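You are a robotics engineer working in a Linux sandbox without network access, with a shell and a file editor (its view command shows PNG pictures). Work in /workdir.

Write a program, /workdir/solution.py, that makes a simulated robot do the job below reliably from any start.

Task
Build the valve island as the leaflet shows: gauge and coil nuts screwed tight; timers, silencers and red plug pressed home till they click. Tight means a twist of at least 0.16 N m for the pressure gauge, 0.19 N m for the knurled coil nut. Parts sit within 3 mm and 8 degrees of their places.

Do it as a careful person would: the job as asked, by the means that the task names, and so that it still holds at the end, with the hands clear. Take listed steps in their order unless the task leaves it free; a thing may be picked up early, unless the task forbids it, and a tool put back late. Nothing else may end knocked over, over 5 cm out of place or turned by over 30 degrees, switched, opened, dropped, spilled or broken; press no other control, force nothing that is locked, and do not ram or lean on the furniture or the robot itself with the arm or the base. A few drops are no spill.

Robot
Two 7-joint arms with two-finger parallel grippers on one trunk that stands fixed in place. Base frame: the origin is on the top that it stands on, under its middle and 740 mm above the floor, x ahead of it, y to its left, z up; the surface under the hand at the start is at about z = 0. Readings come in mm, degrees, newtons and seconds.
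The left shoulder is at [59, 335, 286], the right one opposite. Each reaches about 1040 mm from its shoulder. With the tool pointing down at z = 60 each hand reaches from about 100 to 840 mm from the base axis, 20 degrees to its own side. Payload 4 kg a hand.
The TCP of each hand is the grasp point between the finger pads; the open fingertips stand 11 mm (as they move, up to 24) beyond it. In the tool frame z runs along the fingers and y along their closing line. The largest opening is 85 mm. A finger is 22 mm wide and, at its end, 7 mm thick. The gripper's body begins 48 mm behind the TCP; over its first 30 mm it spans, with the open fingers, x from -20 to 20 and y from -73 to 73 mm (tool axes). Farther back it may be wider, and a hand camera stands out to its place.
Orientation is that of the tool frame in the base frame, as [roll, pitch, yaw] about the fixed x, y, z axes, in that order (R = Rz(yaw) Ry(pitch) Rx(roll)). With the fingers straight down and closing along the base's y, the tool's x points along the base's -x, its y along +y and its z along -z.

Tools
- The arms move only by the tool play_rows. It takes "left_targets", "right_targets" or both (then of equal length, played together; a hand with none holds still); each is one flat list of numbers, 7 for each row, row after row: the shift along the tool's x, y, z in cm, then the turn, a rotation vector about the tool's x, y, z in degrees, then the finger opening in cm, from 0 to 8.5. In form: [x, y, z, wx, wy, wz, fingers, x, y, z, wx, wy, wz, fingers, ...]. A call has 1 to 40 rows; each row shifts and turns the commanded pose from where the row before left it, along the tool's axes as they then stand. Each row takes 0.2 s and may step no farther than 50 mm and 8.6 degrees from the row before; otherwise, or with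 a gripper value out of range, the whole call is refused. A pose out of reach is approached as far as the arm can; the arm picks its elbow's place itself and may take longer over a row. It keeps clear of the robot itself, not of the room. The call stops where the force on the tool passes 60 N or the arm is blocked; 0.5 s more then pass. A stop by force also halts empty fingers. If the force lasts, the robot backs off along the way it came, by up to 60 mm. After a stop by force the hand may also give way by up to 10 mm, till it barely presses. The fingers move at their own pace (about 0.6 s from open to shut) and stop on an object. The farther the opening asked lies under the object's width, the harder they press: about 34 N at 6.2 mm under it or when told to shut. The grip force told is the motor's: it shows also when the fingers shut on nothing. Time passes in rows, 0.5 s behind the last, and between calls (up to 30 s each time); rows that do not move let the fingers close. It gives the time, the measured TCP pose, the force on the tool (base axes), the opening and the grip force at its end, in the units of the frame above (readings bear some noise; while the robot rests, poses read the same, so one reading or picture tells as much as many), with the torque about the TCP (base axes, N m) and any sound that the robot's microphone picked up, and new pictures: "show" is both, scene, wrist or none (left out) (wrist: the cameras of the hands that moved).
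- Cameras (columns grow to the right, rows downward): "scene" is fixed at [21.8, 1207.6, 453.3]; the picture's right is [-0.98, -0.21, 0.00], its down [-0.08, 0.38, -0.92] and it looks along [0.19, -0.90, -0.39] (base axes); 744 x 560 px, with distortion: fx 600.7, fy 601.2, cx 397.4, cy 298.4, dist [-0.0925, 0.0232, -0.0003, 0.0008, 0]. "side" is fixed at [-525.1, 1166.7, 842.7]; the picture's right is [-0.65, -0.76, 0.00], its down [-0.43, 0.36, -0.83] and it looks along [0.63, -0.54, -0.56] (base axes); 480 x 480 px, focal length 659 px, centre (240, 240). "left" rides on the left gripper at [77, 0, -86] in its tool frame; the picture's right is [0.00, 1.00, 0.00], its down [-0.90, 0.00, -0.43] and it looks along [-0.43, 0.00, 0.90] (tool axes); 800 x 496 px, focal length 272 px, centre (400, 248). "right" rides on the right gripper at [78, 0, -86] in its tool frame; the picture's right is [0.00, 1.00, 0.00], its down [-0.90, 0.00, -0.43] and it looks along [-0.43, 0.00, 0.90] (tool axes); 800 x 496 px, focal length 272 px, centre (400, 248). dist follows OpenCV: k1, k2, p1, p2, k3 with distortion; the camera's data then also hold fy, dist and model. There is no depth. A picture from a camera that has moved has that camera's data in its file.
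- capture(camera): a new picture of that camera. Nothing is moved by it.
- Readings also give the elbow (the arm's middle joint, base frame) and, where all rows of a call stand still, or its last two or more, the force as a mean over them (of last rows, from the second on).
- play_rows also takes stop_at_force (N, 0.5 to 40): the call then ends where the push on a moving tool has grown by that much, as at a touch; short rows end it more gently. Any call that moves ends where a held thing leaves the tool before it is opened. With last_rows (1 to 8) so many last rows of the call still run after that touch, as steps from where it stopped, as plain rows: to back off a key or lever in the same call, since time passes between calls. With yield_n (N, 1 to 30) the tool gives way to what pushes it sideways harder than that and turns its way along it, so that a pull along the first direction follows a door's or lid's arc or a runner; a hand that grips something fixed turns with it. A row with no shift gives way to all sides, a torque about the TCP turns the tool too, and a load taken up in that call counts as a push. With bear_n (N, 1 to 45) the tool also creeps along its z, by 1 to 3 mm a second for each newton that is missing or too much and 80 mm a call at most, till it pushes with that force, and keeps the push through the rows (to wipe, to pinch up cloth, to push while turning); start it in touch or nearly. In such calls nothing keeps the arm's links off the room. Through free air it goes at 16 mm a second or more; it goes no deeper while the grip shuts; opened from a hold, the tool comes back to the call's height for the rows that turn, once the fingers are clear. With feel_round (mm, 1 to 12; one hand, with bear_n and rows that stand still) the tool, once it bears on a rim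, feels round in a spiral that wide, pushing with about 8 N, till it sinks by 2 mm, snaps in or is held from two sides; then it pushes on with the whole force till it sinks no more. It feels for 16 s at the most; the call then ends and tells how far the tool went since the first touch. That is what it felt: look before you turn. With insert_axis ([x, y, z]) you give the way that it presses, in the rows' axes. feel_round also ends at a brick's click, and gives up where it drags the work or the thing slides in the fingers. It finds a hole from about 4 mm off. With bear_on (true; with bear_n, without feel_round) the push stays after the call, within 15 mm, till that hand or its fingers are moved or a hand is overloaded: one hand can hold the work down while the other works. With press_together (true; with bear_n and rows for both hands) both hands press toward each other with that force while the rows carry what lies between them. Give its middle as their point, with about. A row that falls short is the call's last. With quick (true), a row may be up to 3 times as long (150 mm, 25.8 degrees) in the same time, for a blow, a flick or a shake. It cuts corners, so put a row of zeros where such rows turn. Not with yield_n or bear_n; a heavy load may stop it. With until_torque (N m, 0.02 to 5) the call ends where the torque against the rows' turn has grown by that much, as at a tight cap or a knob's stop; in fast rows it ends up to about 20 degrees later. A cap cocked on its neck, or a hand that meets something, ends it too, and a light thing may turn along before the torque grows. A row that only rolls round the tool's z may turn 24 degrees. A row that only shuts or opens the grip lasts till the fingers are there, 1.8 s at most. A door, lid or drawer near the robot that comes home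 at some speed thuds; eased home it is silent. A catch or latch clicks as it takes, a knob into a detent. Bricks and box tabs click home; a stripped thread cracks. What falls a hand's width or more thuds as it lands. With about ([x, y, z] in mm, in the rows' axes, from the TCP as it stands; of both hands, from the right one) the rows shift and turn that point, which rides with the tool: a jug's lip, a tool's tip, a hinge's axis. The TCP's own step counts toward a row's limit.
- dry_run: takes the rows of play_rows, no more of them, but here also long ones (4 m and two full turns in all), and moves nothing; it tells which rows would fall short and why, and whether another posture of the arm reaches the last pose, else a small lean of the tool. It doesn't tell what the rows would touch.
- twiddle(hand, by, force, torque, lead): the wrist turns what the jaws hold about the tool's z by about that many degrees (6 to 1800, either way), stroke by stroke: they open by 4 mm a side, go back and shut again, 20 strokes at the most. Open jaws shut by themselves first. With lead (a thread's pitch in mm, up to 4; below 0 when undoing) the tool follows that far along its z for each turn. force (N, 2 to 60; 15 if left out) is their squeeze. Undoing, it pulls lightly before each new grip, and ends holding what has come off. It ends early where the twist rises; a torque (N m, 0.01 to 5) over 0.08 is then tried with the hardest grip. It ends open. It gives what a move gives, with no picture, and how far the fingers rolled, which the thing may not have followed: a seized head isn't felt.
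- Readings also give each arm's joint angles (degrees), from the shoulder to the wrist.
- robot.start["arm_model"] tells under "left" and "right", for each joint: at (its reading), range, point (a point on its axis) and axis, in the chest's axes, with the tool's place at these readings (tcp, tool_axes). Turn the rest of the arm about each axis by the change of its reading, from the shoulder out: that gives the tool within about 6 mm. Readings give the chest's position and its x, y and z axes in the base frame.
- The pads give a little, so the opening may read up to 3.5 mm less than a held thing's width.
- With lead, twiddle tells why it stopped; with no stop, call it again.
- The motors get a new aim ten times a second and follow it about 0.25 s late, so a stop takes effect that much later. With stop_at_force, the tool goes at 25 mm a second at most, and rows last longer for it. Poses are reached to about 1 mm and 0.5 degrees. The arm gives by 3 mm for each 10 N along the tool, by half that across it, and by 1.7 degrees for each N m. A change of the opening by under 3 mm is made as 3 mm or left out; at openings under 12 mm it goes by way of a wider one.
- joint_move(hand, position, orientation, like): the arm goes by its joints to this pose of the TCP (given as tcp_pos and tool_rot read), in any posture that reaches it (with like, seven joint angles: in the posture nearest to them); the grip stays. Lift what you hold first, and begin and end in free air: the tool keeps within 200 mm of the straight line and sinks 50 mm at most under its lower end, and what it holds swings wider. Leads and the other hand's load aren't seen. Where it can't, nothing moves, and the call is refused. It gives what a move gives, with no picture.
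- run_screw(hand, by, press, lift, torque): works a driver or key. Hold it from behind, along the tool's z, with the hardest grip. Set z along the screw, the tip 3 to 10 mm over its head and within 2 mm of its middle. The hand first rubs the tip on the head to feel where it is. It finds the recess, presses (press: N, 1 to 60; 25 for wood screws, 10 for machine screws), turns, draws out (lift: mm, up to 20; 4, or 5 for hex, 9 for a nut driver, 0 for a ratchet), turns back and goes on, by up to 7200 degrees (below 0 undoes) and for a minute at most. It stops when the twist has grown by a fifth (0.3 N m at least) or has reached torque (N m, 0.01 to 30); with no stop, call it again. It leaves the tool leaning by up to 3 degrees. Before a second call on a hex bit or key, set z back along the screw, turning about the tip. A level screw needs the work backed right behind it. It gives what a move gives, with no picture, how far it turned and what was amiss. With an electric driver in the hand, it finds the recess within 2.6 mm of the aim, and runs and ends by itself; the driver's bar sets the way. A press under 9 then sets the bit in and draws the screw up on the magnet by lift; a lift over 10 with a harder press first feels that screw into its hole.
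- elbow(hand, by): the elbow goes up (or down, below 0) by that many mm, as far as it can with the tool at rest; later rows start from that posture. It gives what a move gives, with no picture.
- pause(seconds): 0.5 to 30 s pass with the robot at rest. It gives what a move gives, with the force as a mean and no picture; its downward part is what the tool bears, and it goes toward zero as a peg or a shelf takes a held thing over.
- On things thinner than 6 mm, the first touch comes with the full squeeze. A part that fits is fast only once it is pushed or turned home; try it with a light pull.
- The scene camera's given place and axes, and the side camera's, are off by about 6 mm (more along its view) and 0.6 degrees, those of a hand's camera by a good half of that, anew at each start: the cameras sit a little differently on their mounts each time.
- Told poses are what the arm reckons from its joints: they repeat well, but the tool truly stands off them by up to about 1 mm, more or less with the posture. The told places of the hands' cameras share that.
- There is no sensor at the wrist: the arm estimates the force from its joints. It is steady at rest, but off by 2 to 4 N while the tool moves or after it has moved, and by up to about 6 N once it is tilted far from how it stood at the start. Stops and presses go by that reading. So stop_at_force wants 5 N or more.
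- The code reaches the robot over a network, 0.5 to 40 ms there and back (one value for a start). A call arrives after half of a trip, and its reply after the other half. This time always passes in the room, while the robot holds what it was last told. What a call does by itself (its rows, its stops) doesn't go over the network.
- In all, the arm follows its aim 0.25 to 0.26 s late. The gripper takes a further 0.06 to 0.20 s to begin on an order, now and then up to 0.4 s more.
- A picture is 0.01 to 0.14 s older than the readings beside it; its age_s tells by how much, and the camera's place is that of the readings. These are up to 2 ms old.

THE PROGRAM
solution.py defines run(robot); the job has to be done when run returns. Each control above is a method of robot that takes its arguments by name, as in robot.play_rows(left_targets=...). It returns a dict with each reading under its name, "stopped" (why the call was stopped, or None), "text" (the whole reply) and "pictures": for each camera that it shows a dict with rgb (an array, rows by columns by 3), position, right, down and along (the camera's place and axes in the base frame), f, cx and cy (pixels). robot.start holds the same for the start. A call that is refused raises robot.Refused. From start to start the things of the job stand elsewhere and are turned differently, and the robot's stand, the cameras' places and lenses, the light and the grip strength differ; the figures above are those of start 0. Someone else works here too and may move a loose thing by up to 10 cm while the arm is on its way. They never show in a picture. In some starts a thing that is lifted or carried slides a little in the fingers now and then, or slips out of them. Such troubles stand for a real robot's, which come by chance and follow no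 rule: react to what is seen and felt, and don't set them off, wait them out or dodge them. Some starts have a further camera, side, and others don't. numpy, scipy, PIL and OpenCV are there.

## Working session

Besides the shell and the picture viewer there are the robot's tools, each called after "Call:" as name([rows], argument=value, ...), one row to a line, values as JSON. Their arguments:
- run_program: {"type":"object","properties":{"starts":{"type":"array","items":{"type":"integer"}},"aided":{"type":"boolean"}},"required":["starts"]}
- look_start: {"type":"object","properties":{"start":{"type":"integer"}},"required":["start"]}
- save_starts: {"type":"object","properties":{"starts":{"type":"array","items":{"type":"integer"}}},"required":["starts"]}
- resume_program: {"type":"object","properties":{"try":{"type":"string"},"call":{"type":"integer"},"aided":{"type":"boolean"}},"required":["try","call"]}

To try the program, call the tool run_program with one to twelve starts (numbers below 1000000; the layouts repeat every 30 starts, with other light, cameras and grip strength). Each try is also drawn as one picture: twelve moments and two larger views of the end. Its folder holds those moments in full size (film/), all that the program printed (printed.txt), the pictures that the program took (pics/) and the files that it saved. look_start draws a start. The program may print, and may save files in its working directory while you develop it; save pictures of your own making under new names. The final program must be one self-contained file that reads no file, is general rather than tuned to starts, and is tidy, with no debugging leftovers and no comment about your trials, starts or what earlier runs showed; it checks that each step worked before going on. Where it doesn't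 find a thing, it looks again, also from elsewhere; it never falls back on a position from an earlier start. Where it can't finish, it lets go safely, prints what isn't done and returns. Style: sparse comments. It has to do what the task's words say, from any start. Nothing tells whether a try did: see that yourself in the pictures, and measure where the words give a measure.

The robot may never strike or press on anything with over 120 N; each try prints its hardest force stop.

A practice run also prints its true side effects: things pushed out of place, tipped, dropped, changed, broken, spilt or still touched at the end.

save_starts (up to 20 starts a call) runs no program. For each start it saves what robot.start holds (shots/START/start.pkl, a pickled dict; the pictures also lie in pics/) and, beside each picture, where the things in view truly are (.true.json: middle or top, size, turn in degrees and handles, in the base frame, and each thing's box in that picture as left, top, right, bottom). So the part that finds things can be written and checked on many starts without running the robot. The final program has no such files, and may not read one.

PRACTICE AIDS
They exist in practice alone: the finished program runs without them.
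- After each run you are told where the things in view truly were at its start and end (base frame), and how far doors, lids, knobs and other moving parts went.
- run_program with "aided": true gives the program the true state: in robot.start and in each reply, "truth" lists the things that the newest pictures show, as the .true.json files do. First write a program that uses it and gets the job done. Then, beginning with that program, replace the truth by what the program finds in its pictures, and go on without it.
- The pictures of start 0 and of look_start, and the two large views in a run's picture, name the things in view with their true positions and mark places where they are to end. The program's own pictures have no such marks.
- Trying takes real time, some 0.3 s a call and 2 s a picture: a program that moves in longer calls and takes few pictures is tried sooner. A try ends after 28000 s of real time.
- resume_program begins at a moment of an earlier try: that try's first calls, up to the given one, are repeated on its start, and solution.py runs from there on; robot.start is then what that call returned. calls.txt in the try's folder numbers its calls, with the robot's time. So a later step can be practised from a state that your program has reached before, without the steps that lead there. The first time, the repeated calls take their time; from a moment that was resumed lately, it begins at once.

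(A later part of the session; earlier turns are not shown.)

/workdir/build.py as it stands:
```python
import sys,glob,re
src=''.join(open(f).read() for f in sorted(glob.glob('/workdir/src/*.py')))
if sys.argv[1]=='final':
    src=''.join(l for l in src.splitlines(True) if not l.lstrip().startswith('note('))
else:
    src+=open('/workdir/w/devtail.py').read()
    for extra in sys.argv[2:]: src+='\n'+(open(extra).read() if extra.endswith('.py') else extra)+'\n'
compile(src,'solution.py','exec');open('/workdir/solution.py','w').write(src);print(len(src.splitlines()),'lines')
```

```bash
cd /workdir && python build.py dev "MAXFAIL=8" && cat src/40_vision* 
```

```text
1692 lines


# ---------------------------------------------------------------- seeing

def told_pose(picture):
    U, _, V = np.linalg.svd(np.column_stack([picture[axis] for axis in ("right", "down", "along")]))
    return frame(U @ V, picture["position"])


class Camera:
    """A hand's camera: its place on the tool, its lens, and the colour the bench has in it."""

    def __init__(self, picture, tool):
        self.mount = self.told = inv(tool) @ told_pose(picture)
        self.f, self.centre = picture["f"], np.array([picture["cx"], picture["cy"]]) - 0.5
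        self.size = np.array(picture["rgb"].shape[1::-1])
        self.white, self.calibrated = None, False


class View:
    def __init__(self, camera, tool, opening, rgb=None):
        self.camera, self.tool, self.opening = camera, tool, opening
        self.hand = Thing(gripper(round(opening)), tool)
        self.image = None if rgb is None else cv2.GaussianBlur(rgb.astype(np.float32), (0, 0), 0.7)

    @property
    def pose(self):
        return self.tool @ self.camera.mount

    @property
    def eye(self):
        return self.pose[:3, 3]

    def project(self, points):
        pose = self.pose
        q = (points - pose[:3, 3]) @ pose[:3, :3]
        return self.camera.centre + self.camera.f * q[..., :2] / np.maximum(q[..., 2:], 1)

    def pixels(self, points):
        uv = np.clip(self.project(points) + 0.5, 0, self.camera.size - 1).astype(int)
        return uv[..., 1], uv[..., 0]

    def on_level(self, uv, z):
        rays = lifted((uv - self.camera.centre) / self.camera.f, 1) @ self.pose[:3, :3].T
        return self.eye + rays * ((z - self.eye[2]) / np.minimum(rays[:, 2:], -1e-3))

    def in_the_way(self, things, point, radius):
        """Those things that may hide some of a ball."""
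        return [thing for thing in things if thing.hides(point[None], self.eye, radius)[0]]

    def sees(self, points, things):
        uv = self.project(points)
        seen = (uv > 5).all(1) & (uv < self.camera.size - 6).all(1)
        for thing, grow in [(self.hand, 1.2)] + [(thing, -0.4) for thing in things]:
            seen[seen] = ~thing.hides(points[seen], self.eye, grow)
        return seen

    @cached_property
    def likeness(self):
        """How well each pixel suits each colour, from 0 to 1."""
        r, g, b = np.moveaxis(self.image / self.camera.white.astype(np.float32), -1, 0)
        reddish, yellowish = (r - g) / (r + g + 0.12), (g - b) / (g + b + 0.12)
        grey = ramp(np.maximum(abs(reddish), abs(yellowish)), 0.2, 0.1)
        window = np.ones((int(45 * self.camera.f / self.eye[2]) | 1,) * 2, np.uint8)
        dark = np.maximum(ramp(g, 0.5, 0.3), ramp(g / (cv2.morphologyEx(g, cv2.MORPH_CLOSE, window) + 0.01), 0.75, 0.5))
        warm = ramp(reddish, 0.42, 0.28)
        layers = {"black": dark * grey, "red": ramp(reddish, 0.14, 0.3), "yellow": ramp(yellowish, 0.16, 0.32) * warm,
                  "bronze": ramp(reddish, 0.03, 0.07) * ramp(yellowish, 0.04, 0.1) * ramp(yellowish, 0.55, 0.42) * warm}
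        plain = 0.6 * grey * ramp(g, 0.2, 0.4)
        return np.stack([layers.get(colour, plain) for colour in COLOURS]).astype(np.float16)

    def edge(self, uv, normals, reach, contrast):
        """How far along each normal the picture has an edge of the right sense, and how clear it is."""
        steps = np.arange(-reach - 1.5, reach + 1.51, 0.5)
        across = np.array([-1, 0, 1])[:, None] * (normals[:, ::-1] * [-1, 1])[:, None, None]
        at = (uv[:, None, None] + steps[:, None, None] * normals[:, None, None] + across).astype(np.float32)
        profile = cv2.remap(self.image, at.reshape(len(uv), -1, 2), None, cv2.INTER_CUBIC).reshape(len(uv), -1, 3, 3).mean(2)
        change = (profile[:, 2:] - profile[:, :-2]) * 100 / self.camera.white
        size = length(change)
        before, peak, after = size[:, :-2], size[:, 1:-1], size[:, 2:]
        good = (peak >= before) & (peak > after) & (peak > 3) & (np.sum(change[:, 1:-1] * contrast[:, None], -1) >= 0)
        merit = good * np.sqrt(peak) * np.exp(-(steps[2:-2] / reach) ** 2)
        best = np.arange(len(uv)), merit.argmax(1)
        a, b, c = before[best], peak[best], after[best]
        return steps[2:-2][best[1]] + 0.25 * (a - c) / np.minimum(a - 2 * b + c, -1e-6), good[best] * b / (b + 6)

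    def misfits(self, body, pose, things, reach):
        """For each edge point that shows: its place, the pixels it moves by per mm, its misfit, weight and clearness."""
        points, tangents, inward, contrast = body.edges(apply(inv(pose), self.eye))
        points = apply(pose, points)
        seen = self.sees(points, things)
        if not seen.any():
            return np.zeros((0, 9))
        points, tangents, inward = points[seen], tangents[seen] @ pose[:3, :3].T, inward[seen] @ pose[:3, :3].T
        uv = self.project(points)
        normals = unit(self.project(points + 0.1 * tangents) - uv)[:, ::-1] * [-1, 1]
        normals[np.sum((self.project(points + 0.1 * inward) - uv) * normals, 1) < 0] *= -1
        misfit, clearness = self.edge(uv, normals, reach, contrast[seen])
        q = (points - self.eye) @ self.pose[:3, :3]
        slope = lifted(normals, -np.sum(normals * q[:, :2], 1) / q[:, 2]) * self.camera.f / q[:, 2:]
        weight = length(np.cross(tangents, unit(points - self.eye))) * np.minimum(1, body.spacing * self.camera.f / q[:, 2] / 3)
        return np.column_stack([points, slope @ self.pose[:3, :3].T, misfit, weight, clearness])


def jacobian(rows, about):
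    """How the misfits change with a shift along and a turn about the axes of a frame."""
    slope, axes = rows[:, 3:6], about[:3, :3]
    return np.hstack([slope @ axes, np.radians(np.cross(rows[:, :3] - about[:3, 3], slope)) @ axes])


def robust_step(J, rows, so_far, slack, reach):
    step, stiffness = np.zeros(len(slack)), 1 / np.square(slack)
    for scale in np.array([2, 1.5, 1, 1, 1, 1]) * max(0.4, reach / 4):
        weight = 4 * rows[:, 7] * rows[:, 8] / (1 + ((rows[:, 6] - J @ step) / scale) ** 2) ** 2
        step = np.linalg.solve(J.T @ (J * weight[:, None]) + np.diag(stiffness), J.T @ (weight * rows[:, 6]) - stiffness * so_far)
    return step


def nudge(step):
    return frame(rot(step[3:], 1.0), step[:3])


def fit(body, pose, views, things, slack, axes=np.eye(3), reaches=(4, 3, 2, 2), doubt=8):
    """The pose at which a body's edges suit the pictures best, and the share found of them and of some doubt."""
    middle = apply(pose, body.middle)
    hiders = [view.in_the_way(things, middle, body.radius + 10) for view in views]
    so_far = np.zeros(6)
    for reach in reaches:
        rows = np.vstack([view.misfits(body, pose, near, reach) for view, near in zip(views, hiders)])
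        about = frame(axes, apply(pose, body.middle))
        J = jacobian(rows, about)
        step = robust_step(J, rows, so_far, slack, reach)
        pose, so_far = about @ nudge(step) @ inv(about) @ pose, so_far + step
    found = rows[:, 8] * np.exp(-((rows[:, 6] - J @ step) / 0.9) ** 2)
    return pose, found @ rows[:, 7] / (rows[:, 7].sum() + doubt)


def calibrate(camera, views, base, things, slack, guess):
    """The camera's place on the hand and the manifold's pose by pictures of that, and the share of its edges found."""
    slack, so_far = np.array([3, 3, 6, 0.4, 0.4, 0.4, *slack]), np.pad(guess, (0, 9))
    camera.mount = camera.told @ frame(p=guess)
    for reach in (12, 10, 8, 6, 4, 3, 2, 2):
        rows = [view.misfits(MANIFOLD, base, things, reach) for view in views]
        J = [np.hstack([-jacobian(seen, view.pose), jacobian(seen, base)]) for seen, view in zip(rows, views)]
        step = robust_step(np.vstack(J), np.vstack(rows), so_far, slack, reach)
        camera.mount, base, so_far = camera.mount @ nudge(step[:6]), base @ nudge(step[6:]), so_far + step
    return camera.mount, base, fit(MANIFOLD, base, views, things, np.full(6, 0.01), reaches=(2,))[1]


def find_manifold(view):
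    """The manifold's pose by its three blue rings, or None."""
    bright = view.image[view.image[..., 1] >= np.percentile(view.image[..., 1], 75)]
    if view.camera.white is None:
        view.camera.white = np.median(bright, 0)
    blue = np.log((view.image[..., 2] + 20) / (view.image[..., 0] + 20))
    size = 5 * view.camera.f / (view.eye[2] - TOP)
    blue = ndimage.gaussian_filter(blue, size) - ndimage.gaussian_filter(blue, 3 * size)
    peaks = np.argwhere((blue == ndimage.maximum_filter(blue, 9)) & (blue > 0.04))
    peaks = peaks[np.argsort(-blue[tuple(peaks.T)])[:40]]
    points, found = view.on_level(peaks[:, ::-1], RINGS[0, 2]), []
    for a, b in product(points, points):
        if abs(length(b - a) / length(RINGS[1] - RINGS[0]) - 1) > 0.08:
            continue
        R = rot(Z, np.degrees(np.arctan2(a[0] - b[0], b[1] - a[1])))
        base = frame(R, (a + b) / 2 - R @ RINGS[:2].mean(0))
        if length(points - apply(base, RINGS[2])).min() < 7:
            found.append(fit(MANIFOLD, base, [view], [], (8, 8, 8, 0.5, 0.5, 3), reaches=(6, 5, 4, 3, 2, 2)))
    base, share = max(found, key=lambda f: f[1], default=(None, 0))
    note("manifold", len(found), share)
    if share > 0.25:
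        R = rot(Z, np.degrees(np.arctan2(base[1, 0], base[0, 0])))
        return frame(R, base[:3, 3] * [1, 1, 0])


def colour_evidence(body, pose, shifts, views, hiders):
    """For each shift of a pose: how many pixels speak for the body less those against, and the share that suits it."""
    points, normals, areas, colours = body.skin(body.radius / 7)
    suiting, covered, attainable = np.zeros(len(shifts)), 0, 1e-6
    for view, things in zip(views, hiders):
        eye = apply(inv(pose), view.eye)
        weight = areas * np.sum(normals * unit(eye - points), 1) * (view.camera.f / length(eye - points)) ** 2
        seen = weight > 0
        seen[seen] = ~body.hides(points[seen], eye) & view.sees(apply(pose, points[seen]), things)
        likeness = view.likeness[(colours[seen], *view.pixels(apply(pose, points[seen]) + shifts[:, None]))]
        suiting += likeness.astype(float) @ weight[seen]
        covered += weight[seen].sum()
        attainable += weight[seen] @ np.where(np.isin(colours[seen], PLAIN), 0.6, 1)
    return 2 * suiting - covered, suiting / attainable


def best_pose(kind, poses, shifts, views, things, slack, tries=4, **options):
    """Tries poses and shifts by colour, fits the best by their edges, and gives the winner with its score."""
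    body = kind.body
    middle = apply(poses[0], body.middle)
    hiders = [view.in_the_way(things, middle, body.radius + 25) for view in views]
    evidence = np.array([colour_evidence(body, pose, shifts, views, hiders)[0] for pose in poses])
    poses = shifted(poses, shifts[evidence.argmax(1)])
    tried, found = [], []
    for pose in poses[np.argsort(-evidence.max(1))]:
        if len(tried) < tries and all(apart(other @ kind.twins, pose)[1].min() > 20 for other in tried):
            tried.append(pose)
            found.append(judged(kind, pose, views, things, slack, **options))
    return max(found, key=lambda f: f[1])


def judged(kind, pose, views, things, slack, **options):
    """A part's pose fitted by its edges, and a score from 0 to 1 that counts its colours too."""
    pose, share = fit(kind.body, pose, views, things, slack, **options)
    suiting = colour_evidence(kind.body, pose, np.zeros((1, 3)), views, [things] * len(views))[1][0]
    note("   judged", kind.name, pose, share, suiting, quiet=True)
    return pose, share * ramp(suiting, 0.3, 0.9)


def settled(body, pose):
    """A pose with the small error in its height taken out, if it rests on the bench, the rack or the manifold."""
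    gaps = [0, RACK.extent(Z), TOP] - apply(pose, body.corners)[..., 2].min()
    gap = gaps[abs(gaps).argmin()]
    return shifted(pose, gap * Z * (abs(gap) < 3))


def likely_places(patch, views, cells, visible):
    """Points of a grid on the bench over which a patch of colour shows, the best first."""
    colour, height, inner, outer = patch
    ring = lifted(SIDES[::2], 0)
    heat, weight = 0, 0.3
    for view, seen in zip(views, visible):
        layer = view.likeness[COLOURS.index(colour)]
        within, around = (layer[view.pixels(cells[seen][:, None] + height * Z + r * ring)].mean(1) for r in (inner, outer))
        own = np.zeros(seen.shape)
        own[seen] = within - around
        heat, weight = heat + own, weight + seen
    heat = ndimage.gaussian_filter(heat / weight, min(inner, abs(outer - inner)) / 6)
    peaks = (heat == ndimage.maximum_filter(heat, 1 + 2 * round(max(inner, outer) / 6))) & (heat > 0.15)
    note("  places", patch, np.sort(heat[peaks])[::-1][:8], quiet=True)
    return cells[peaks][np.argsort(-heat[peaks])]


def find_parts(kind, count, views, things, cells, visible, least):
    """The best finds for so many parts of a kind, with their scores."""
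    found = []
    for place in np.vstack([likely_places(patch, views, cells, visible)[:count + 3] for patch in kind.patches]):
        if any(length((part.middle - place)[:2]) < 0.7 * kind.body.radius for part, score in found if score > SURE):
            continue
        around = place + 12 * Z + lifted(SIDES[::4] * kind.body.radius / 2, 0)
        sharpness = np.array([view.sees(around, things).mean() / length(view.eye - place) for view in views])
        near = [views[i] for i in np.argsort(-sharpness)[:4] if sharpness[i] > 0]
        shifts = grid(*[np.linspace(-0.45, 0.45, 11) * kind.body.radius] * 2, [0])
        poses = shifted(kind.lies(kind.rests, 15), place)
        pose, score = best_pose(kind, poses, shifts, near, things, (4, 4, 0.3, 0.5, 0.5, 8))
        if score < SURE and len(near) > 1:
            pose, score = max((pose, score), leaning(kind, pose, near, things), key=lambda f: f[1])
        note("  found", kind.name, apply(pose, kind.body.middle), pose, score, len(near), quiet=True)
        found.append((Thing(kind.body, settled(kind.body, pose), kind), score))
    kept = []
    for part, score in sorted(found, key=lambda f: -f[1]):
        if score > least and all(length(part.middle - other.middle) > 0.8 * kind.body.radius for other, _ in kept):
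            kept.append((part, score))
    return kept[:count]


def refit(part, view, things):
    """A better pose for a part that is known roughly, and its score. Of poses that look alike, the likelier one is believed."""
    kind, slack, shifts = part.kind, (3, 3, 0.3, 0.5, 0.5, 8), grid(*[np.arange(-8, 9, 2)] * 2, [0])
    found = [judged(kind, part.pose, [view], things, (2, 2, 0.3, 0.5, 0.5, 4))]
    for pose in part.pose @ frame(rot(Z, [0, 90] if len(kind.twins) == 2 else [0])):
        found.append(best_pose(kind, turned(pose, Z, np.arange(0, 360, 90), part.middle), shifts, [view], things, slack))
    for number in set(range(len(kind.rests))) - {kind.resting(part.pose)}:
        pose, score = best_pose(kind, shifted(kind.lies(kind.rests[[number]], 15), part.foot), shifts, [view], things, slack, tries=3)
        found.append((pose, 0.9 * score))
    note("  rests", *[f"{kind.resting(f[0])}:{f[1]:.2f}" for f in found])
    odds = [(1 if kind.resting(pose) else 1.15) * (1 if apart(pose @ kind.twins, part.pose)[1].min() > 20 else 1.1) for pose, _ in found]
    return found[np.argmax([score * odd for (_, score), odd in zip(found, odds)])]


def leaning(kind, pose, views, things):
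    """Another fit, for a part that may lean on something."""
    middle, axis = apply(pose, kind.body.middle), pose[:3, 1]
    poses = turned(pose, axis, np.arange(-25, 26, 12.5), middle)
    pose, score = best_pose(kind, poses, grid([-3, 0, 3], [-3, 0, 3], [0, 3, 6, 9]), views, things, (3, 3, 3, 6, 6, 6), tries=2)
    return pose, 0.9 * score


SURE, FAIR, FAINT = 0.5, 0.3, 0.2
```

```bash
cd /workdir && cat src/50_arm* src/60_plan*
```

```text
# ---------------------------------------------------------------- moving

LINKS = 420.8, 314.3, 309.5
LOWEST, HIGHEST, EASE = np.array([[-105, -25, 25, -115, 12, -170], [170, 115, 143.5, 115, 112, 170], [10, 10, 6, 25, 12, 25]])
NEVER = 1000.0
HOVER = 55.0
GIVE = 0.4
# The robot keeps its arms' columns clear of a hand as if that were wide open: balls by tool x, y, z and radius.
HULL = np.array([[0, 55, -63, 21], [0, -55, -63, 21], [0, 38, 0, 17], [0, -38, 0, 17], [0, 0, 0, 17],
                 [-36, 0, -98, 26], [80, 0, -97, 23], [30, 0, -155, 55], [0, 0, -240, 60]])


def off_columns(poses):
    balls = HULL[:, :3] @ np.swapaxes(poses[..., :2, :3], -1, -2) + poses[..., None, :2, 3]
    return np.min([length(balls - column) - HULL[:, 3] - 50 for column in COLUMNS], (0, -1))


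def stand_off(pose):
    away = min(pose[:2, 3] - COLUMNS, key=length)
    return shifted(pose, np.append(70 * unit(away), 0))


class Relief:
    """How high things stand over the bench: as they are, and with a narrow, a fair and a wide margin round them."""
    MARGINS, CORNER, SHAPE = (0.5, 1.5, 5, 15), np.array([-400, -1000]), np.array([1400, 2200])

    def __init__(self, things):
        self.layers = np.full((4, *self.SHAPE), 10, np.int16)  # In tenths of a millimetre.
        solids = [apply(thing.pose, corners) for thing in things for corners in thing.body.corners]
        for corners in sorted(solids, key=lambda c: c[:, 2].max()):
            hull = cv2.convexHull(np.round(corners[:, :2] - self.CORNER)[:, ::-1].astype(np.int32))
            for layer, margin in zip(self.layers, self.MARGINS):
                height = 10 * (corners[:, 2].max() + margin)
                cv2.fillConvexPoly(layer, hull, height)
                cv2.polylines(layer, [hull], True, height, max(1, round(2 * margin) - 1))

    def under(self, poses, cloud):
        """The heights of a cloud's points at some poses, and those of the layers there."""
        points = cloud @ np.swapaxes(poses[:, :3, :3], 1, 2) + poses[:, None, :3, 3]
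        i, j = np.moveaxis(np.clip(points[..., :2] - self.CORNER + 0.5, 0, self.SHAPE - 1).astype(int), -1, 0)
        return points[..., 2], self.layers[:, i, j] / np.float32(10)

    def overlaps(self, poses, cloud):
        """For each pose and margin: how many points of a cloud are too low."""
        return np.vstack([np.less(*self.under(some, cloud)).sum(-1).T for some in np.array_split(poses, 1 + len(poses) // 200)])

    def clear(self, poses, cloud, tight=False):
        """Which poses are fit for travel, even over a part that isn't known; tight ones may pass close by the trunk."""
        z, (_, narrow, _, wide) = self.under(poses, cloud)
        return (z > np.where(tight & (wide > 1000), np.maximum(narrow, 100), np.maximum(wide, 55))).all(-1)


class Arm:
    """One arm. It is planned as if its elbow stayed upright, which leaves six joints."""

    def __init__(self, robot, side):
        self.robot, self.side, self.last = robot, side, robot.start
        self.outward = 1 if side == "left" else -1
        self.shoulder = robot.start["chest position"] + 60 * X + 330 * self.outward * Y
        self.camera = Camera(robot.start["pictures"][side], self.pose)
        self.aim, self.opening = self.pose, 85.0
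        self.failed_poses, self.clicked, self.toll = [], False, 0
        self.part = self.grasp = self.width = None

    def reading(self, name):
        return self.last[f"{self.side}_{name}"]

    @property
    def pose(self):
        return frame(Rotation.from_euler("xyz", self.reading("tool_rot"), degrees=True).as_matrix(), self.reading("tcp_pos"))

    @property
    def carried(self):
        """Where the held part is."""
        return self.pose @ inv(self.grasp)

    @property
    def cloud(self):
        if self.part:
            return np.vstack([hand(self.width, self.width).cloud, apply(inv(self.grasp), self.part.body.cloud)])
        return hand(self.opening, self.opening).cloud

    def joints(self, poses):
        upper, fore, rest = LINKS
        v = poses[..., :3, 3] - rest * poses[..., :3, 2] - self.shoulder
        elbow = np.arccos(np.clip((length(v) ** 2 - upper ** 2 - fore ** 2) / (2 * upper * fore), -1, 1))
        lift = np.arctan2(length(v[..., :2]), v[..., 2]) - np.arctan2(fore * np.sin(elbow), upper + fore * np.cos(elbow))
        swing, lift, elbow = np.degrees([np.arctan2(v[..., 1], v[..., 0]), lift, elbow])
        M = np.swapaxes(rot(Z, swing) @ rot(Y, lift + elbow), -1, -2) @ poses[..., :3, :3]
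        wrist = np.arctan2(M[..., 1, 2], M[..., 0, 2]), np.arccos(M[..., 2, 2].clip(-1, 1)), np.arctan2(-M[..., 2, 1], M[..., 2, 0])
        return np.stack([swing, lift, elbow, *np.degrees(wrist)], -1)

    def tool(self, joints):
        swing, lift, elbow, twist, bend, roll = np.moveaxis(joints, -1, 0)
        upper = rot(Z, swing) @ rot(Y, lift)
        fore = upper @ rot(Y, elbow)
        R = fore @ rot(Z, twist) @ rot(Y, bend) @ rot(Z, roll + 180)
        return frame(R, self.shoulder + sum(link * axes[..., 2] for link, axes in zip(LINKS, (upper, fore, R))))

    def above(self, bearing, reach, z):
        """The easy pose at a place given from the shoulder: fingers down, camera outward."""
        return frame(rot(Z, bearing + 180) @ DOWN, self.shoulder * [1, 1, 0] + rot(Z, bearing) @ [reach, 0, z])

    def strain(self, poses):
        joints = self.joints(poses) * [self.outward, 1, 1, 1, 1, 1]
        room = np.concatenate([np.minimum(joints - LOWEST, HIGHEST - joints) / EASE, off_columns(poses)[..., None] / 15], -1)
        cost = np.sum(4 * ramp(room, 1, 0) ** 2 + NEVER * (room < 0), -1)
        for failed in self.failed_poses:
            far, turn = apart(poses, failed)
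            cost = cost + 50 * (far < 100) * (turn < 25)
        return cost

    def way_to(self, poses):
        """Roughly the seconds that it takes to get there."""
        far, _ = apart(poses, self.aim)
        return np.maximum(far / 200, abs(self.joints(poses) - self.joints(self.aim)).max(-1) / 40)

    def swing(self, A, B):
        """Poses from A to B, a row apart, with the joints turning evenly."""
        a, b, fine = self.joints(A), self.joints(B), np.linspace(0, 1, 61)
        poses = self.tool(a + np.outer(fine, b - a))
        far, turn = apart(poses[:-1], poses[1:])
        rows = np.cumsum([0, *np.maximum(far / 45, turn / 7.8)])
        return self.tool(a + np.outer(np.interp(np.linspace(0, rows[-1], int(rows[-1]) + 2), rows, fine), b - a))

    def route(self, A, B, relief, tight):
        """Up, across and down again, no higher than needed; None if there is no such way."""
        cloud, ends = self.cloud, []
        for end in (A, B):
            poses = shifted(end, np.outer([0, 20, 45, 75, 110, 160, 220], Z))
            ends.append(poses[relief.clear(poses, cloud, tight) & (self.joints(poses)[:, 2] > 15)])
        for start, stop in sorted(product(*ends), key=lambda pair: pair[0][2, 3] + pair[1][2, 3]):
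            across = self.swing(start, stop)
            if relief.clear(across, cloud, tight).all() and off_columns(across).min() > min(4, *off_columns(np.array([A, B])) - 1):
                up, down = line(A, start) + [start], [stop] + line(stop, B)
                return up * int(start[2, 3] > A[2, 3]) + list(across[1:]) + down * int(stop[2, 3] > B[2, 3])

    def path(self, goal, relief):
        """A route to a pose, if need be by way of an easy one, or of some that stand off a column."""
        bearings = np.linspace(self.joints(self.aim)[0], self.joints(goal)[0], 3)[[1, 0, 2]]
        vias = [[self.above(bearing, reach, z)] for reach, z in ((420, 200), (520, 250), (380, 380), (230, 300)) for bearing in bearings]
        first, last = ([stand_off(end)] * int(off_columns(end) < 20) for end in (self.aim, goal))
        vias += [first + via + last for via in [[]] + vias if first + last]
        for tight, via in product((False, True), [[]] + vias):
            stations = [self.aim, *via, goal]
            legs = [self.route(A, B, relief, tight) for A, B in zip(stations, stations[1:])]
            if all(legs):
                return sum(legs, [])

    def straighten(self, anyway=False):
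        """Puts the arm right where its elbow has swung far out, or its wrist has bent or rolled the other way."""
        if abs(self.reading("joint angles")[2]) > 50:
            self.last = self.robot.elbow(hand=self.side, by=400)
            note("played", self, [self.aim], {}, quiet=True)
        self.aim, real, planned = self.pose, self.reading("joint angles"), self.joints(self.pose)
        if anyway or abs(real[2]) > 75 or real[5] < 0 or abs(real[6] * self.outward - planned[5]) > 180:
            high = self.above(np.clip(planned[0], -50, 50), 330, 330)
            self.shift(max(230 - self.aim[2, 3], 0) * Z)
            self.go(frame(self.aim[:3, :3], high[:3, 3]))
            like = np.insert(self.joints(high), 2, 0) * [-self.outward, 1, 1, 1, self.outward, 1, self.outward]
            angles = Rotation.from_matrix(high[:3, :3]).as_euler("xyz", degrees=True)
            with suppress(self.robot.Refused):
                self.last = self.robot.joint_move(hand=self.side, position=high[:3, 3].tolist(), orientation=angles.tolist(), like=like.tolist())
            note("played", self, [high], {}, quiet=True)
            self.aim = self.pose

    def travel(self, goal, relief):
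        """Goes to a pose; where that fails, it comes back the way it went."""
        self.straighten()
        start, poses = self.aim, self.path(goal, relief)
        if poses and not self.play(poses) and max(np.divide(apart(self.pose, goal), (8, 4))) < 1:
            return
        if poses:
            behind = [start, *poses][:np.add(*apart(np.array(poses), self.pose)).argmin() + 1]
            self.play(line(self.aim, behind[-1]) + behind[-2::-1])
        self.failed_poses.append(goal)
        if len(self.failed_poses) % 3 == 2:
            self.straighten(anyway=True)
        raise Setback(f"the {self.side} hand didn't get to its place")

    def play(self, poses, **options):
        """Leads the commanded pose through these poses; gives the reason if that was stopped."""
        for first in range(0, len(poses), 40):
            some = np.array(poses[first:first + 40])
            steps = inv(np.array([self.aim, *some[:-1]])) @ some
            rows = np.column_stack([steps[:, :3, 3] / 10, rotvec(steps[:, :3, :3]), np.full(len(some), self.opening / 10)])
            self.last = self.robot.play_rows(**{self.side + "_targets": rows.round(5).ravel().tolist()}, **options)
            self.clicked |= any(sound in self.last["text"] for sound in ("heard: snap", "heard: click"))
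            astray = max(np.divide(apart(self.pose, some[-1]), (4, 2))) > 1 + 0.15 * length(self.reading("force"))
            note("played", self, some, options, quiet=True)
            self.aim = self.pose if self.last["stopped"] or astray else some[-1]
            if self.part and self.reading("grip_width") < self.width - 7:
                name, self.part = self.part.kind.name, None
                raise Setback(f"the {name} slipped out of the fingers")
            if self.last["stopped"] or astray:
                return self.last["stopped"] or (first + 40 < len(poses) and "fell short")

    def go(self, pose, step=45.0, **options):
        return self.play(line(self.aim, pose, step), **options)

    def shift(self, by, step=45.0, **options):
        return self.go(shifted(self.aim, by), step, **options)

    def steer(self, point, step=45.0, **options):
        """Shifts the hand so that the held part's tip, or else the TCP, comes to a point."""
        self.aim = frame(self.aim[:3, :3], self.pose[:3, 3])
        return self.shift(point - (self.carried if self.part else self.pose)[:3, 3], step, **options)

    def feel(self, radius, force):
        """Presses straight down and feels round for a hole."""
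        self.play([self.aim] * 3, bear_n=force, feel_round=radius, insert_axis=(-self.aim[2, :3]).round(4).tolist())
        self.aim = shifted(self.pose, -GIVE * max(self.reading("force")[2], 0) * Z)

    def set_fingers(self, opening):
        self.opening = min(opening, 85.0)
        self.play([self.aim])

    def release(self):
        play, self.part = self.part.kind.play, None
        self.set_fingers(self.width + play - 1)

    def look(self):
        picture = self.robot.capture(camera=self.side)["pictures"][self.side]
        view = View(self.camera, self.pose, self.reading("grip_width"), picture["rgb"])
        note("looked", self, view, picture, quiet=True)
        return view


# ---------------------------------------------------------------- choosing grasps

Grip = namedtuple("Grip", "cost arm part tool width play fitting push", defaults=[None])
TILTS = 0, -8, 8, -15, 15, -22, 22, -30, 30, -43, 43


def effort(arm, tools, widths, relief, play=10):
    """The cost of gripping or letting go at these poses; NEVER or more where that can't be done."""
    widths = np.broadcast_to(widths, tools.shape[:-2])
    cost = arm.toll + (lean(tools) / 20) ** 2 + NEVER * ((lean(tools) > 68) | (abs(tools[..., 2, 1]) > 0.2))
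    good = cost < NEVER
    cost[good] += np.maximum(arm.strain(tools[good]), arm.strain(shifted(tools[good], 90 * Z)))
    for width in np.unique(widths):
        good = (cost < NEVER) & (widths == width)
        cost[good] += np.sqrt(relief.overlaps(tools[good], hand(width + play, width).cloud)) @ (NEVER, 45, 3, 0.6)
    return cost


def pinches(part):
    """Any ways to get hold of a part by two opposite spots, if only at an end or a corner: poses, widths and costs."""
    points, found = apply(part.pose, part.body.skin(part.body.radius / 16)[0]), []
    axis = next(axis for axis in part.pose[:3, 2::-1].T if abs(axis[2]) < 0.7)
    spots = grid(np.linspace(-1, 1, 49) * (part.body.radius + 6), np.arange(2, points[:, 2].max() - 4, part.body.radius / 5))
    turns = np.arange(0, 180, 15) if part.kind.round and abs(part.pose[2, 2]) > 0.7 else np.array([-7, 0, 7, 83, 90, 97])
    for level, tilt, roll in product(rot(Z, turns) @ unit(axis * [1, 1, 0]), TILTS, (0, -11, 11)):
        sideways = np.cross(level, Z)
        R = rot(level, tilt) @ np.column_stack([-sideways, level, -Z]) @ rot(X, roll)
        local = points @ R
        tips = (part.middle * [1, 1, 0] + np.outer(spots[:, 0], sideways) + np.outer(spots[:, 1] + 11 * abs(R[2, 0]), Z)) @ R
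        depth = np.minimum(11 - abs(local[:, 0] - tips[:, :1]), tips[:, 2:] - local[:, 2])
        contacts, holds = [], []
        for side in (1, -1):
            reach = np.where(depth > -1.5, side * local[:, 1], -np.inf)
            touching = (reach > reach.max(1, keepdims=True) - 0.25) & (depth > 0)
            contacts.append(touching @ local / np.maximum(touching.sum(1, keepdims=True), 1))
            holds.append((depth * touching).max(1))
        span, hold = contacts[0] - contacts[1], np.minimum(*holds)
        skew = length(span[:, ::2]) / np.maximum(span[:, 1], 1)
        tips[:, 1] = (contacts[0] + contacts[1])[:, 1] / 2
        for i in np.nonzero((hold > 2.5) & (skew < 0.25) & (span[:, 1] > 5) & (span[:, 1] < 75))[0]:
            width = round(span[i, 1])
            tool = frame(R, R @ (tips[i] - fingertip(width) * Z))
            cost = 40 * skew[i] + 15 * ramp(hold[i], 6.5, 2.5) + abs(roll) / 3 + length((contacts[0][i] - part.middle @ R)[::2]) / 5
            found += [(tool @ frame(rot(Z, flip)), width, cost + 15 * (width < 10)) for flip in (0, 180)]
    return [np.array(column) for column in zip(*found)]


def touches(point):
    """Poses that put the shut fingertips down on a point."""
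    turns = np.array([rot(Z, turn) @ rot(Y, tilt) @ DOWN for turn, tilt in product(range(0, 360, 15), (0, -10, 10, -20, 20))])
    tips = fingertip(0) * Z - 9 * np.sign(turns[:, 2:, 0].round(2)) * X
    return frame(turns, point - np.einsum("nij,nj->ni", turns, tips))


def hemmed_in(part, arms, things, coming):
    """Whether it will be much harder to get hold of a part once some more things stand there."""
    tools, widths, cost = pinches(part)
    others = [thing for thing in things if thing is not part]
    now, later = (min((effort(arm, tools, widths, relief, 5) + cost).min() for arm in arms)
                  for relief in (Relief(others), Relief(others + coming)))
    note("hemmed", part.kind.name, part.middle, now, later)
    return min(now, 200) + 12 < later


def spread_out(points, count):
    """The numbers of some points that lie far from each other."""
    chosen = [length(points - points.mean(0)).argmax()]
    while len(chosen) < min(count, len(points)):
        chosen.append(length(points[:, None] - points[chosen]).min(1).argmax())
    return chosen


class Planner:
    """Finds the cheapest way of a part to a free seat: by way of the bench if it has to be turned or passed on."""
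    DETOUR = 40.0

    def __init__(self, parts, seats, base, arms, things):
        self.parts, self.kind, self.seats, self.base, self.arms, self.things = parts, parts[0].kind, seats, base, arms, things
        self.relief = Relief([thing for thing in things if [thing] != parts])

    def tools(self, poses, grasps):
        return poses[:, None, None] @ self.kind.twins[:, None] @ grasps

    def seating(self, arm, grasps, widths):
        """Costs by seat, twin and grasp; a thread wants room for a first turn."""
        cost = effort(arm, self.tools(shifted(self.seats, self.kind.short * Z), grasps), widths, self.relief, self.kind.play)
        if self.kind.thread:
            cost = cost + np.mean([np.roll(cost, steps, 1) for steps in range(1, 9)], 0).clip(max=15)
        return cost

    @cached_property
    def stops(self):
        """Poses on free spots of the bench in which the part may be put down."""
        spots = apply(self.base, grid(range(-200, 201, 25), range(-240, 141, 25), [0]))
        room = lifted(np.vstack([SIDES * r for r in np.linspace(0, self.kind.body.radius + 5, 5)]), 2)
        spots = spots[(self.relief.overlaps(frame(p=spots), room)[:, -1] == 0) & (spots[:, 0] > 140)]
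        lies = self.kind.lies(self.kind.rests[sorted({*range(len(self.kind.rests[:2])), *(self.kind.resting(part.pose) for part in self.parts)})], 30)
        return np.concatenate([shifted(lies, spot) for spot in spots[spread_out(spots, 20)]])

    @cached_property
    def direct(self):
        """For each arm and grasp: the cost of going straight to a seat."""
        kind = self.kind
        return {arm: self.seating(arm, kind.grasps, kind.widths).min((0, 1)) + NEVER * ~kind.fitting for arm in self.arms}

    @cached_property
    def detours(self):
        """With up to four stops: the cost from each stop on, and for each arm and grasp the whole cost."""
        tools = self.tools(self.stops, self.kind.grasps)
        there = {arm: effort(arm, tools, self.kind.widths, self.relief).min(1) for arm in self.arms}
        onward = self.direct
        for _ in range(4):
            value = self.DETOUR + np.min([(there[arm] + onward[arm]).min(1) for arm in self.arms], 0)
            onward = {arm: np.minimum(self.direct[arm], (there[arm] + value[:, None]).min(0)) for arm in self.arms}
        return value, onward

    def shove(self, part, relief):
        """The best Grip that only pushes a part elsewhere, with the side of the shut fingers."""
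        foot, radius, found = part.foot + 3 * Z, part.body.radius, []
        before = Relief(self.things)
        for way in lifted(SIDES[::2], 0):
            there, push = shifted(part.pose, [30 * way]), (radius + 28) * way
            grasps = self.tools(there, self.kind.grasps)
            then = min(400, *((effort(arm, grasps, self.kind.widths, relief) + self.detours[1][arm]).min() for arm in self.arms))
            then += np.sqrt(relief.overlaps(shifted(there, 2 * Z), part.body.cloud))[0] @ (8, 4, 2, 1)
            for aside, arm in product((0, -radius / 2, radius / 2), self.arms):
                tools = touches(foot - (radius + 16) * way + aside * np.cross(way, Z))
                cost = np.max([effort(arm, shifted(tools, share * push), 0, relief if share else before, 0) for share in (0, 0.5, 1)], 0)
                found.append(Grip(cost.min() + 4 * self.DETOUR + then, arm, part, tools[cost.argmin()], 0, 0, False, push))
        return min(found, key=lambda grip: grip.cost)

    def pick(self, busy):
        """The best Grip to begin with."""
        kind, parts, best = self.kind, self.parts, []
        reliefs = [Relief([thing for thing in self.things if thing is not part]) for part in parts]

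        def consider(options, play, onward):
            for part, relief in zip(parts, reliefs):
                tools, widths, cost, fitting = options(part)
                for arm in self.arms:
                    total = effort(arm, tools, widths, relief, play) + cost + onward[arm] + 0.4 * arm.way_to(tools) + 15 * (arm is not busy)
                    i = np.unravel_index(total.argmin(), total.shape)
                    best.append(Grip(total[i], arm, part, tools[i], widths[i[-1]], play, fitting[i[-1]]))
            return min(grip.cost for grip in best)

        def proper(part):
            return self.tools(part.pose[None], kind.grasps)[0], kind.widths, 0, kind.fitting

        def makeshift(part):
            tools, widths, cost = pinches(part)
            onward = self.detours[0][kind.resting(self.stops) == kind.resting(part.pose)].min()
            return tools, widths, cost + onward, np.zeros(len(tools), bool)

        if consider(proper, 10, self.direct) > self.DETOUR and consider(proper, 10, self.detours[1]) > 2 * self.DETOUR:
            if consider(makeshift, 5, dict.fromkeys(self.arms, 10)) > 5 * self.DETOUR:
                best += map(self.shove, parts, reliefs)
        grip = min(best, key=lambda grip: grip.cost)
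        note("pick", grip.arm.side, kind.name, grip.part.middle, "cost", grip.cost, grip.tool, grip.arm.joints(grip.tool).round(), grip.push, grip.width, grip.play)
        if grip.cost >= NEVER:
            raise Setback(f"there is no way to take the {kind.name} where it lies")
        return grip

    def put(self, arm, to_seat):
        """The pose to bring the held part to, and whether that is a seat."""
        grasp = arm.grasp[None]
        poses = self.seats
        cost = self.seating(arm, grasp, arm.width)[..., 0] + NEVER * (not to_seat)
        if cost.min() > self.DETOUR:
            poses = np.concatenate([poses, self.stops])
            there = np.min([effort(arm, self.tools(shifted(self.stops, drop * Z), grasp), arm.width, self.relief)[..., 0] + 25 * drop
                            for drop in (0, 3, 12)], 0)
            cost = np.vstack([cost, there + self.detours[0][:, None].clip(max=NEVER / 2)])
        tools = self.tools(poses, grasp)[:, :, 0]
        place, twin = np.unravel_index((cost + 0.4 * arm.way_to(tools)).argmin(), cost.shape)
        note("put", place < len(self.seats), poses[place], "cost", cost[place, twin], tools[place, twin], arm.joints(tools[place, twin]).round())
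        if cost[place, twin] >= NEVER:
            raise Setback(f"there is no place to put the {self.kind.name}")
        return poses[place] @ self.kind.twins[twin], place < len(self.seats)
```

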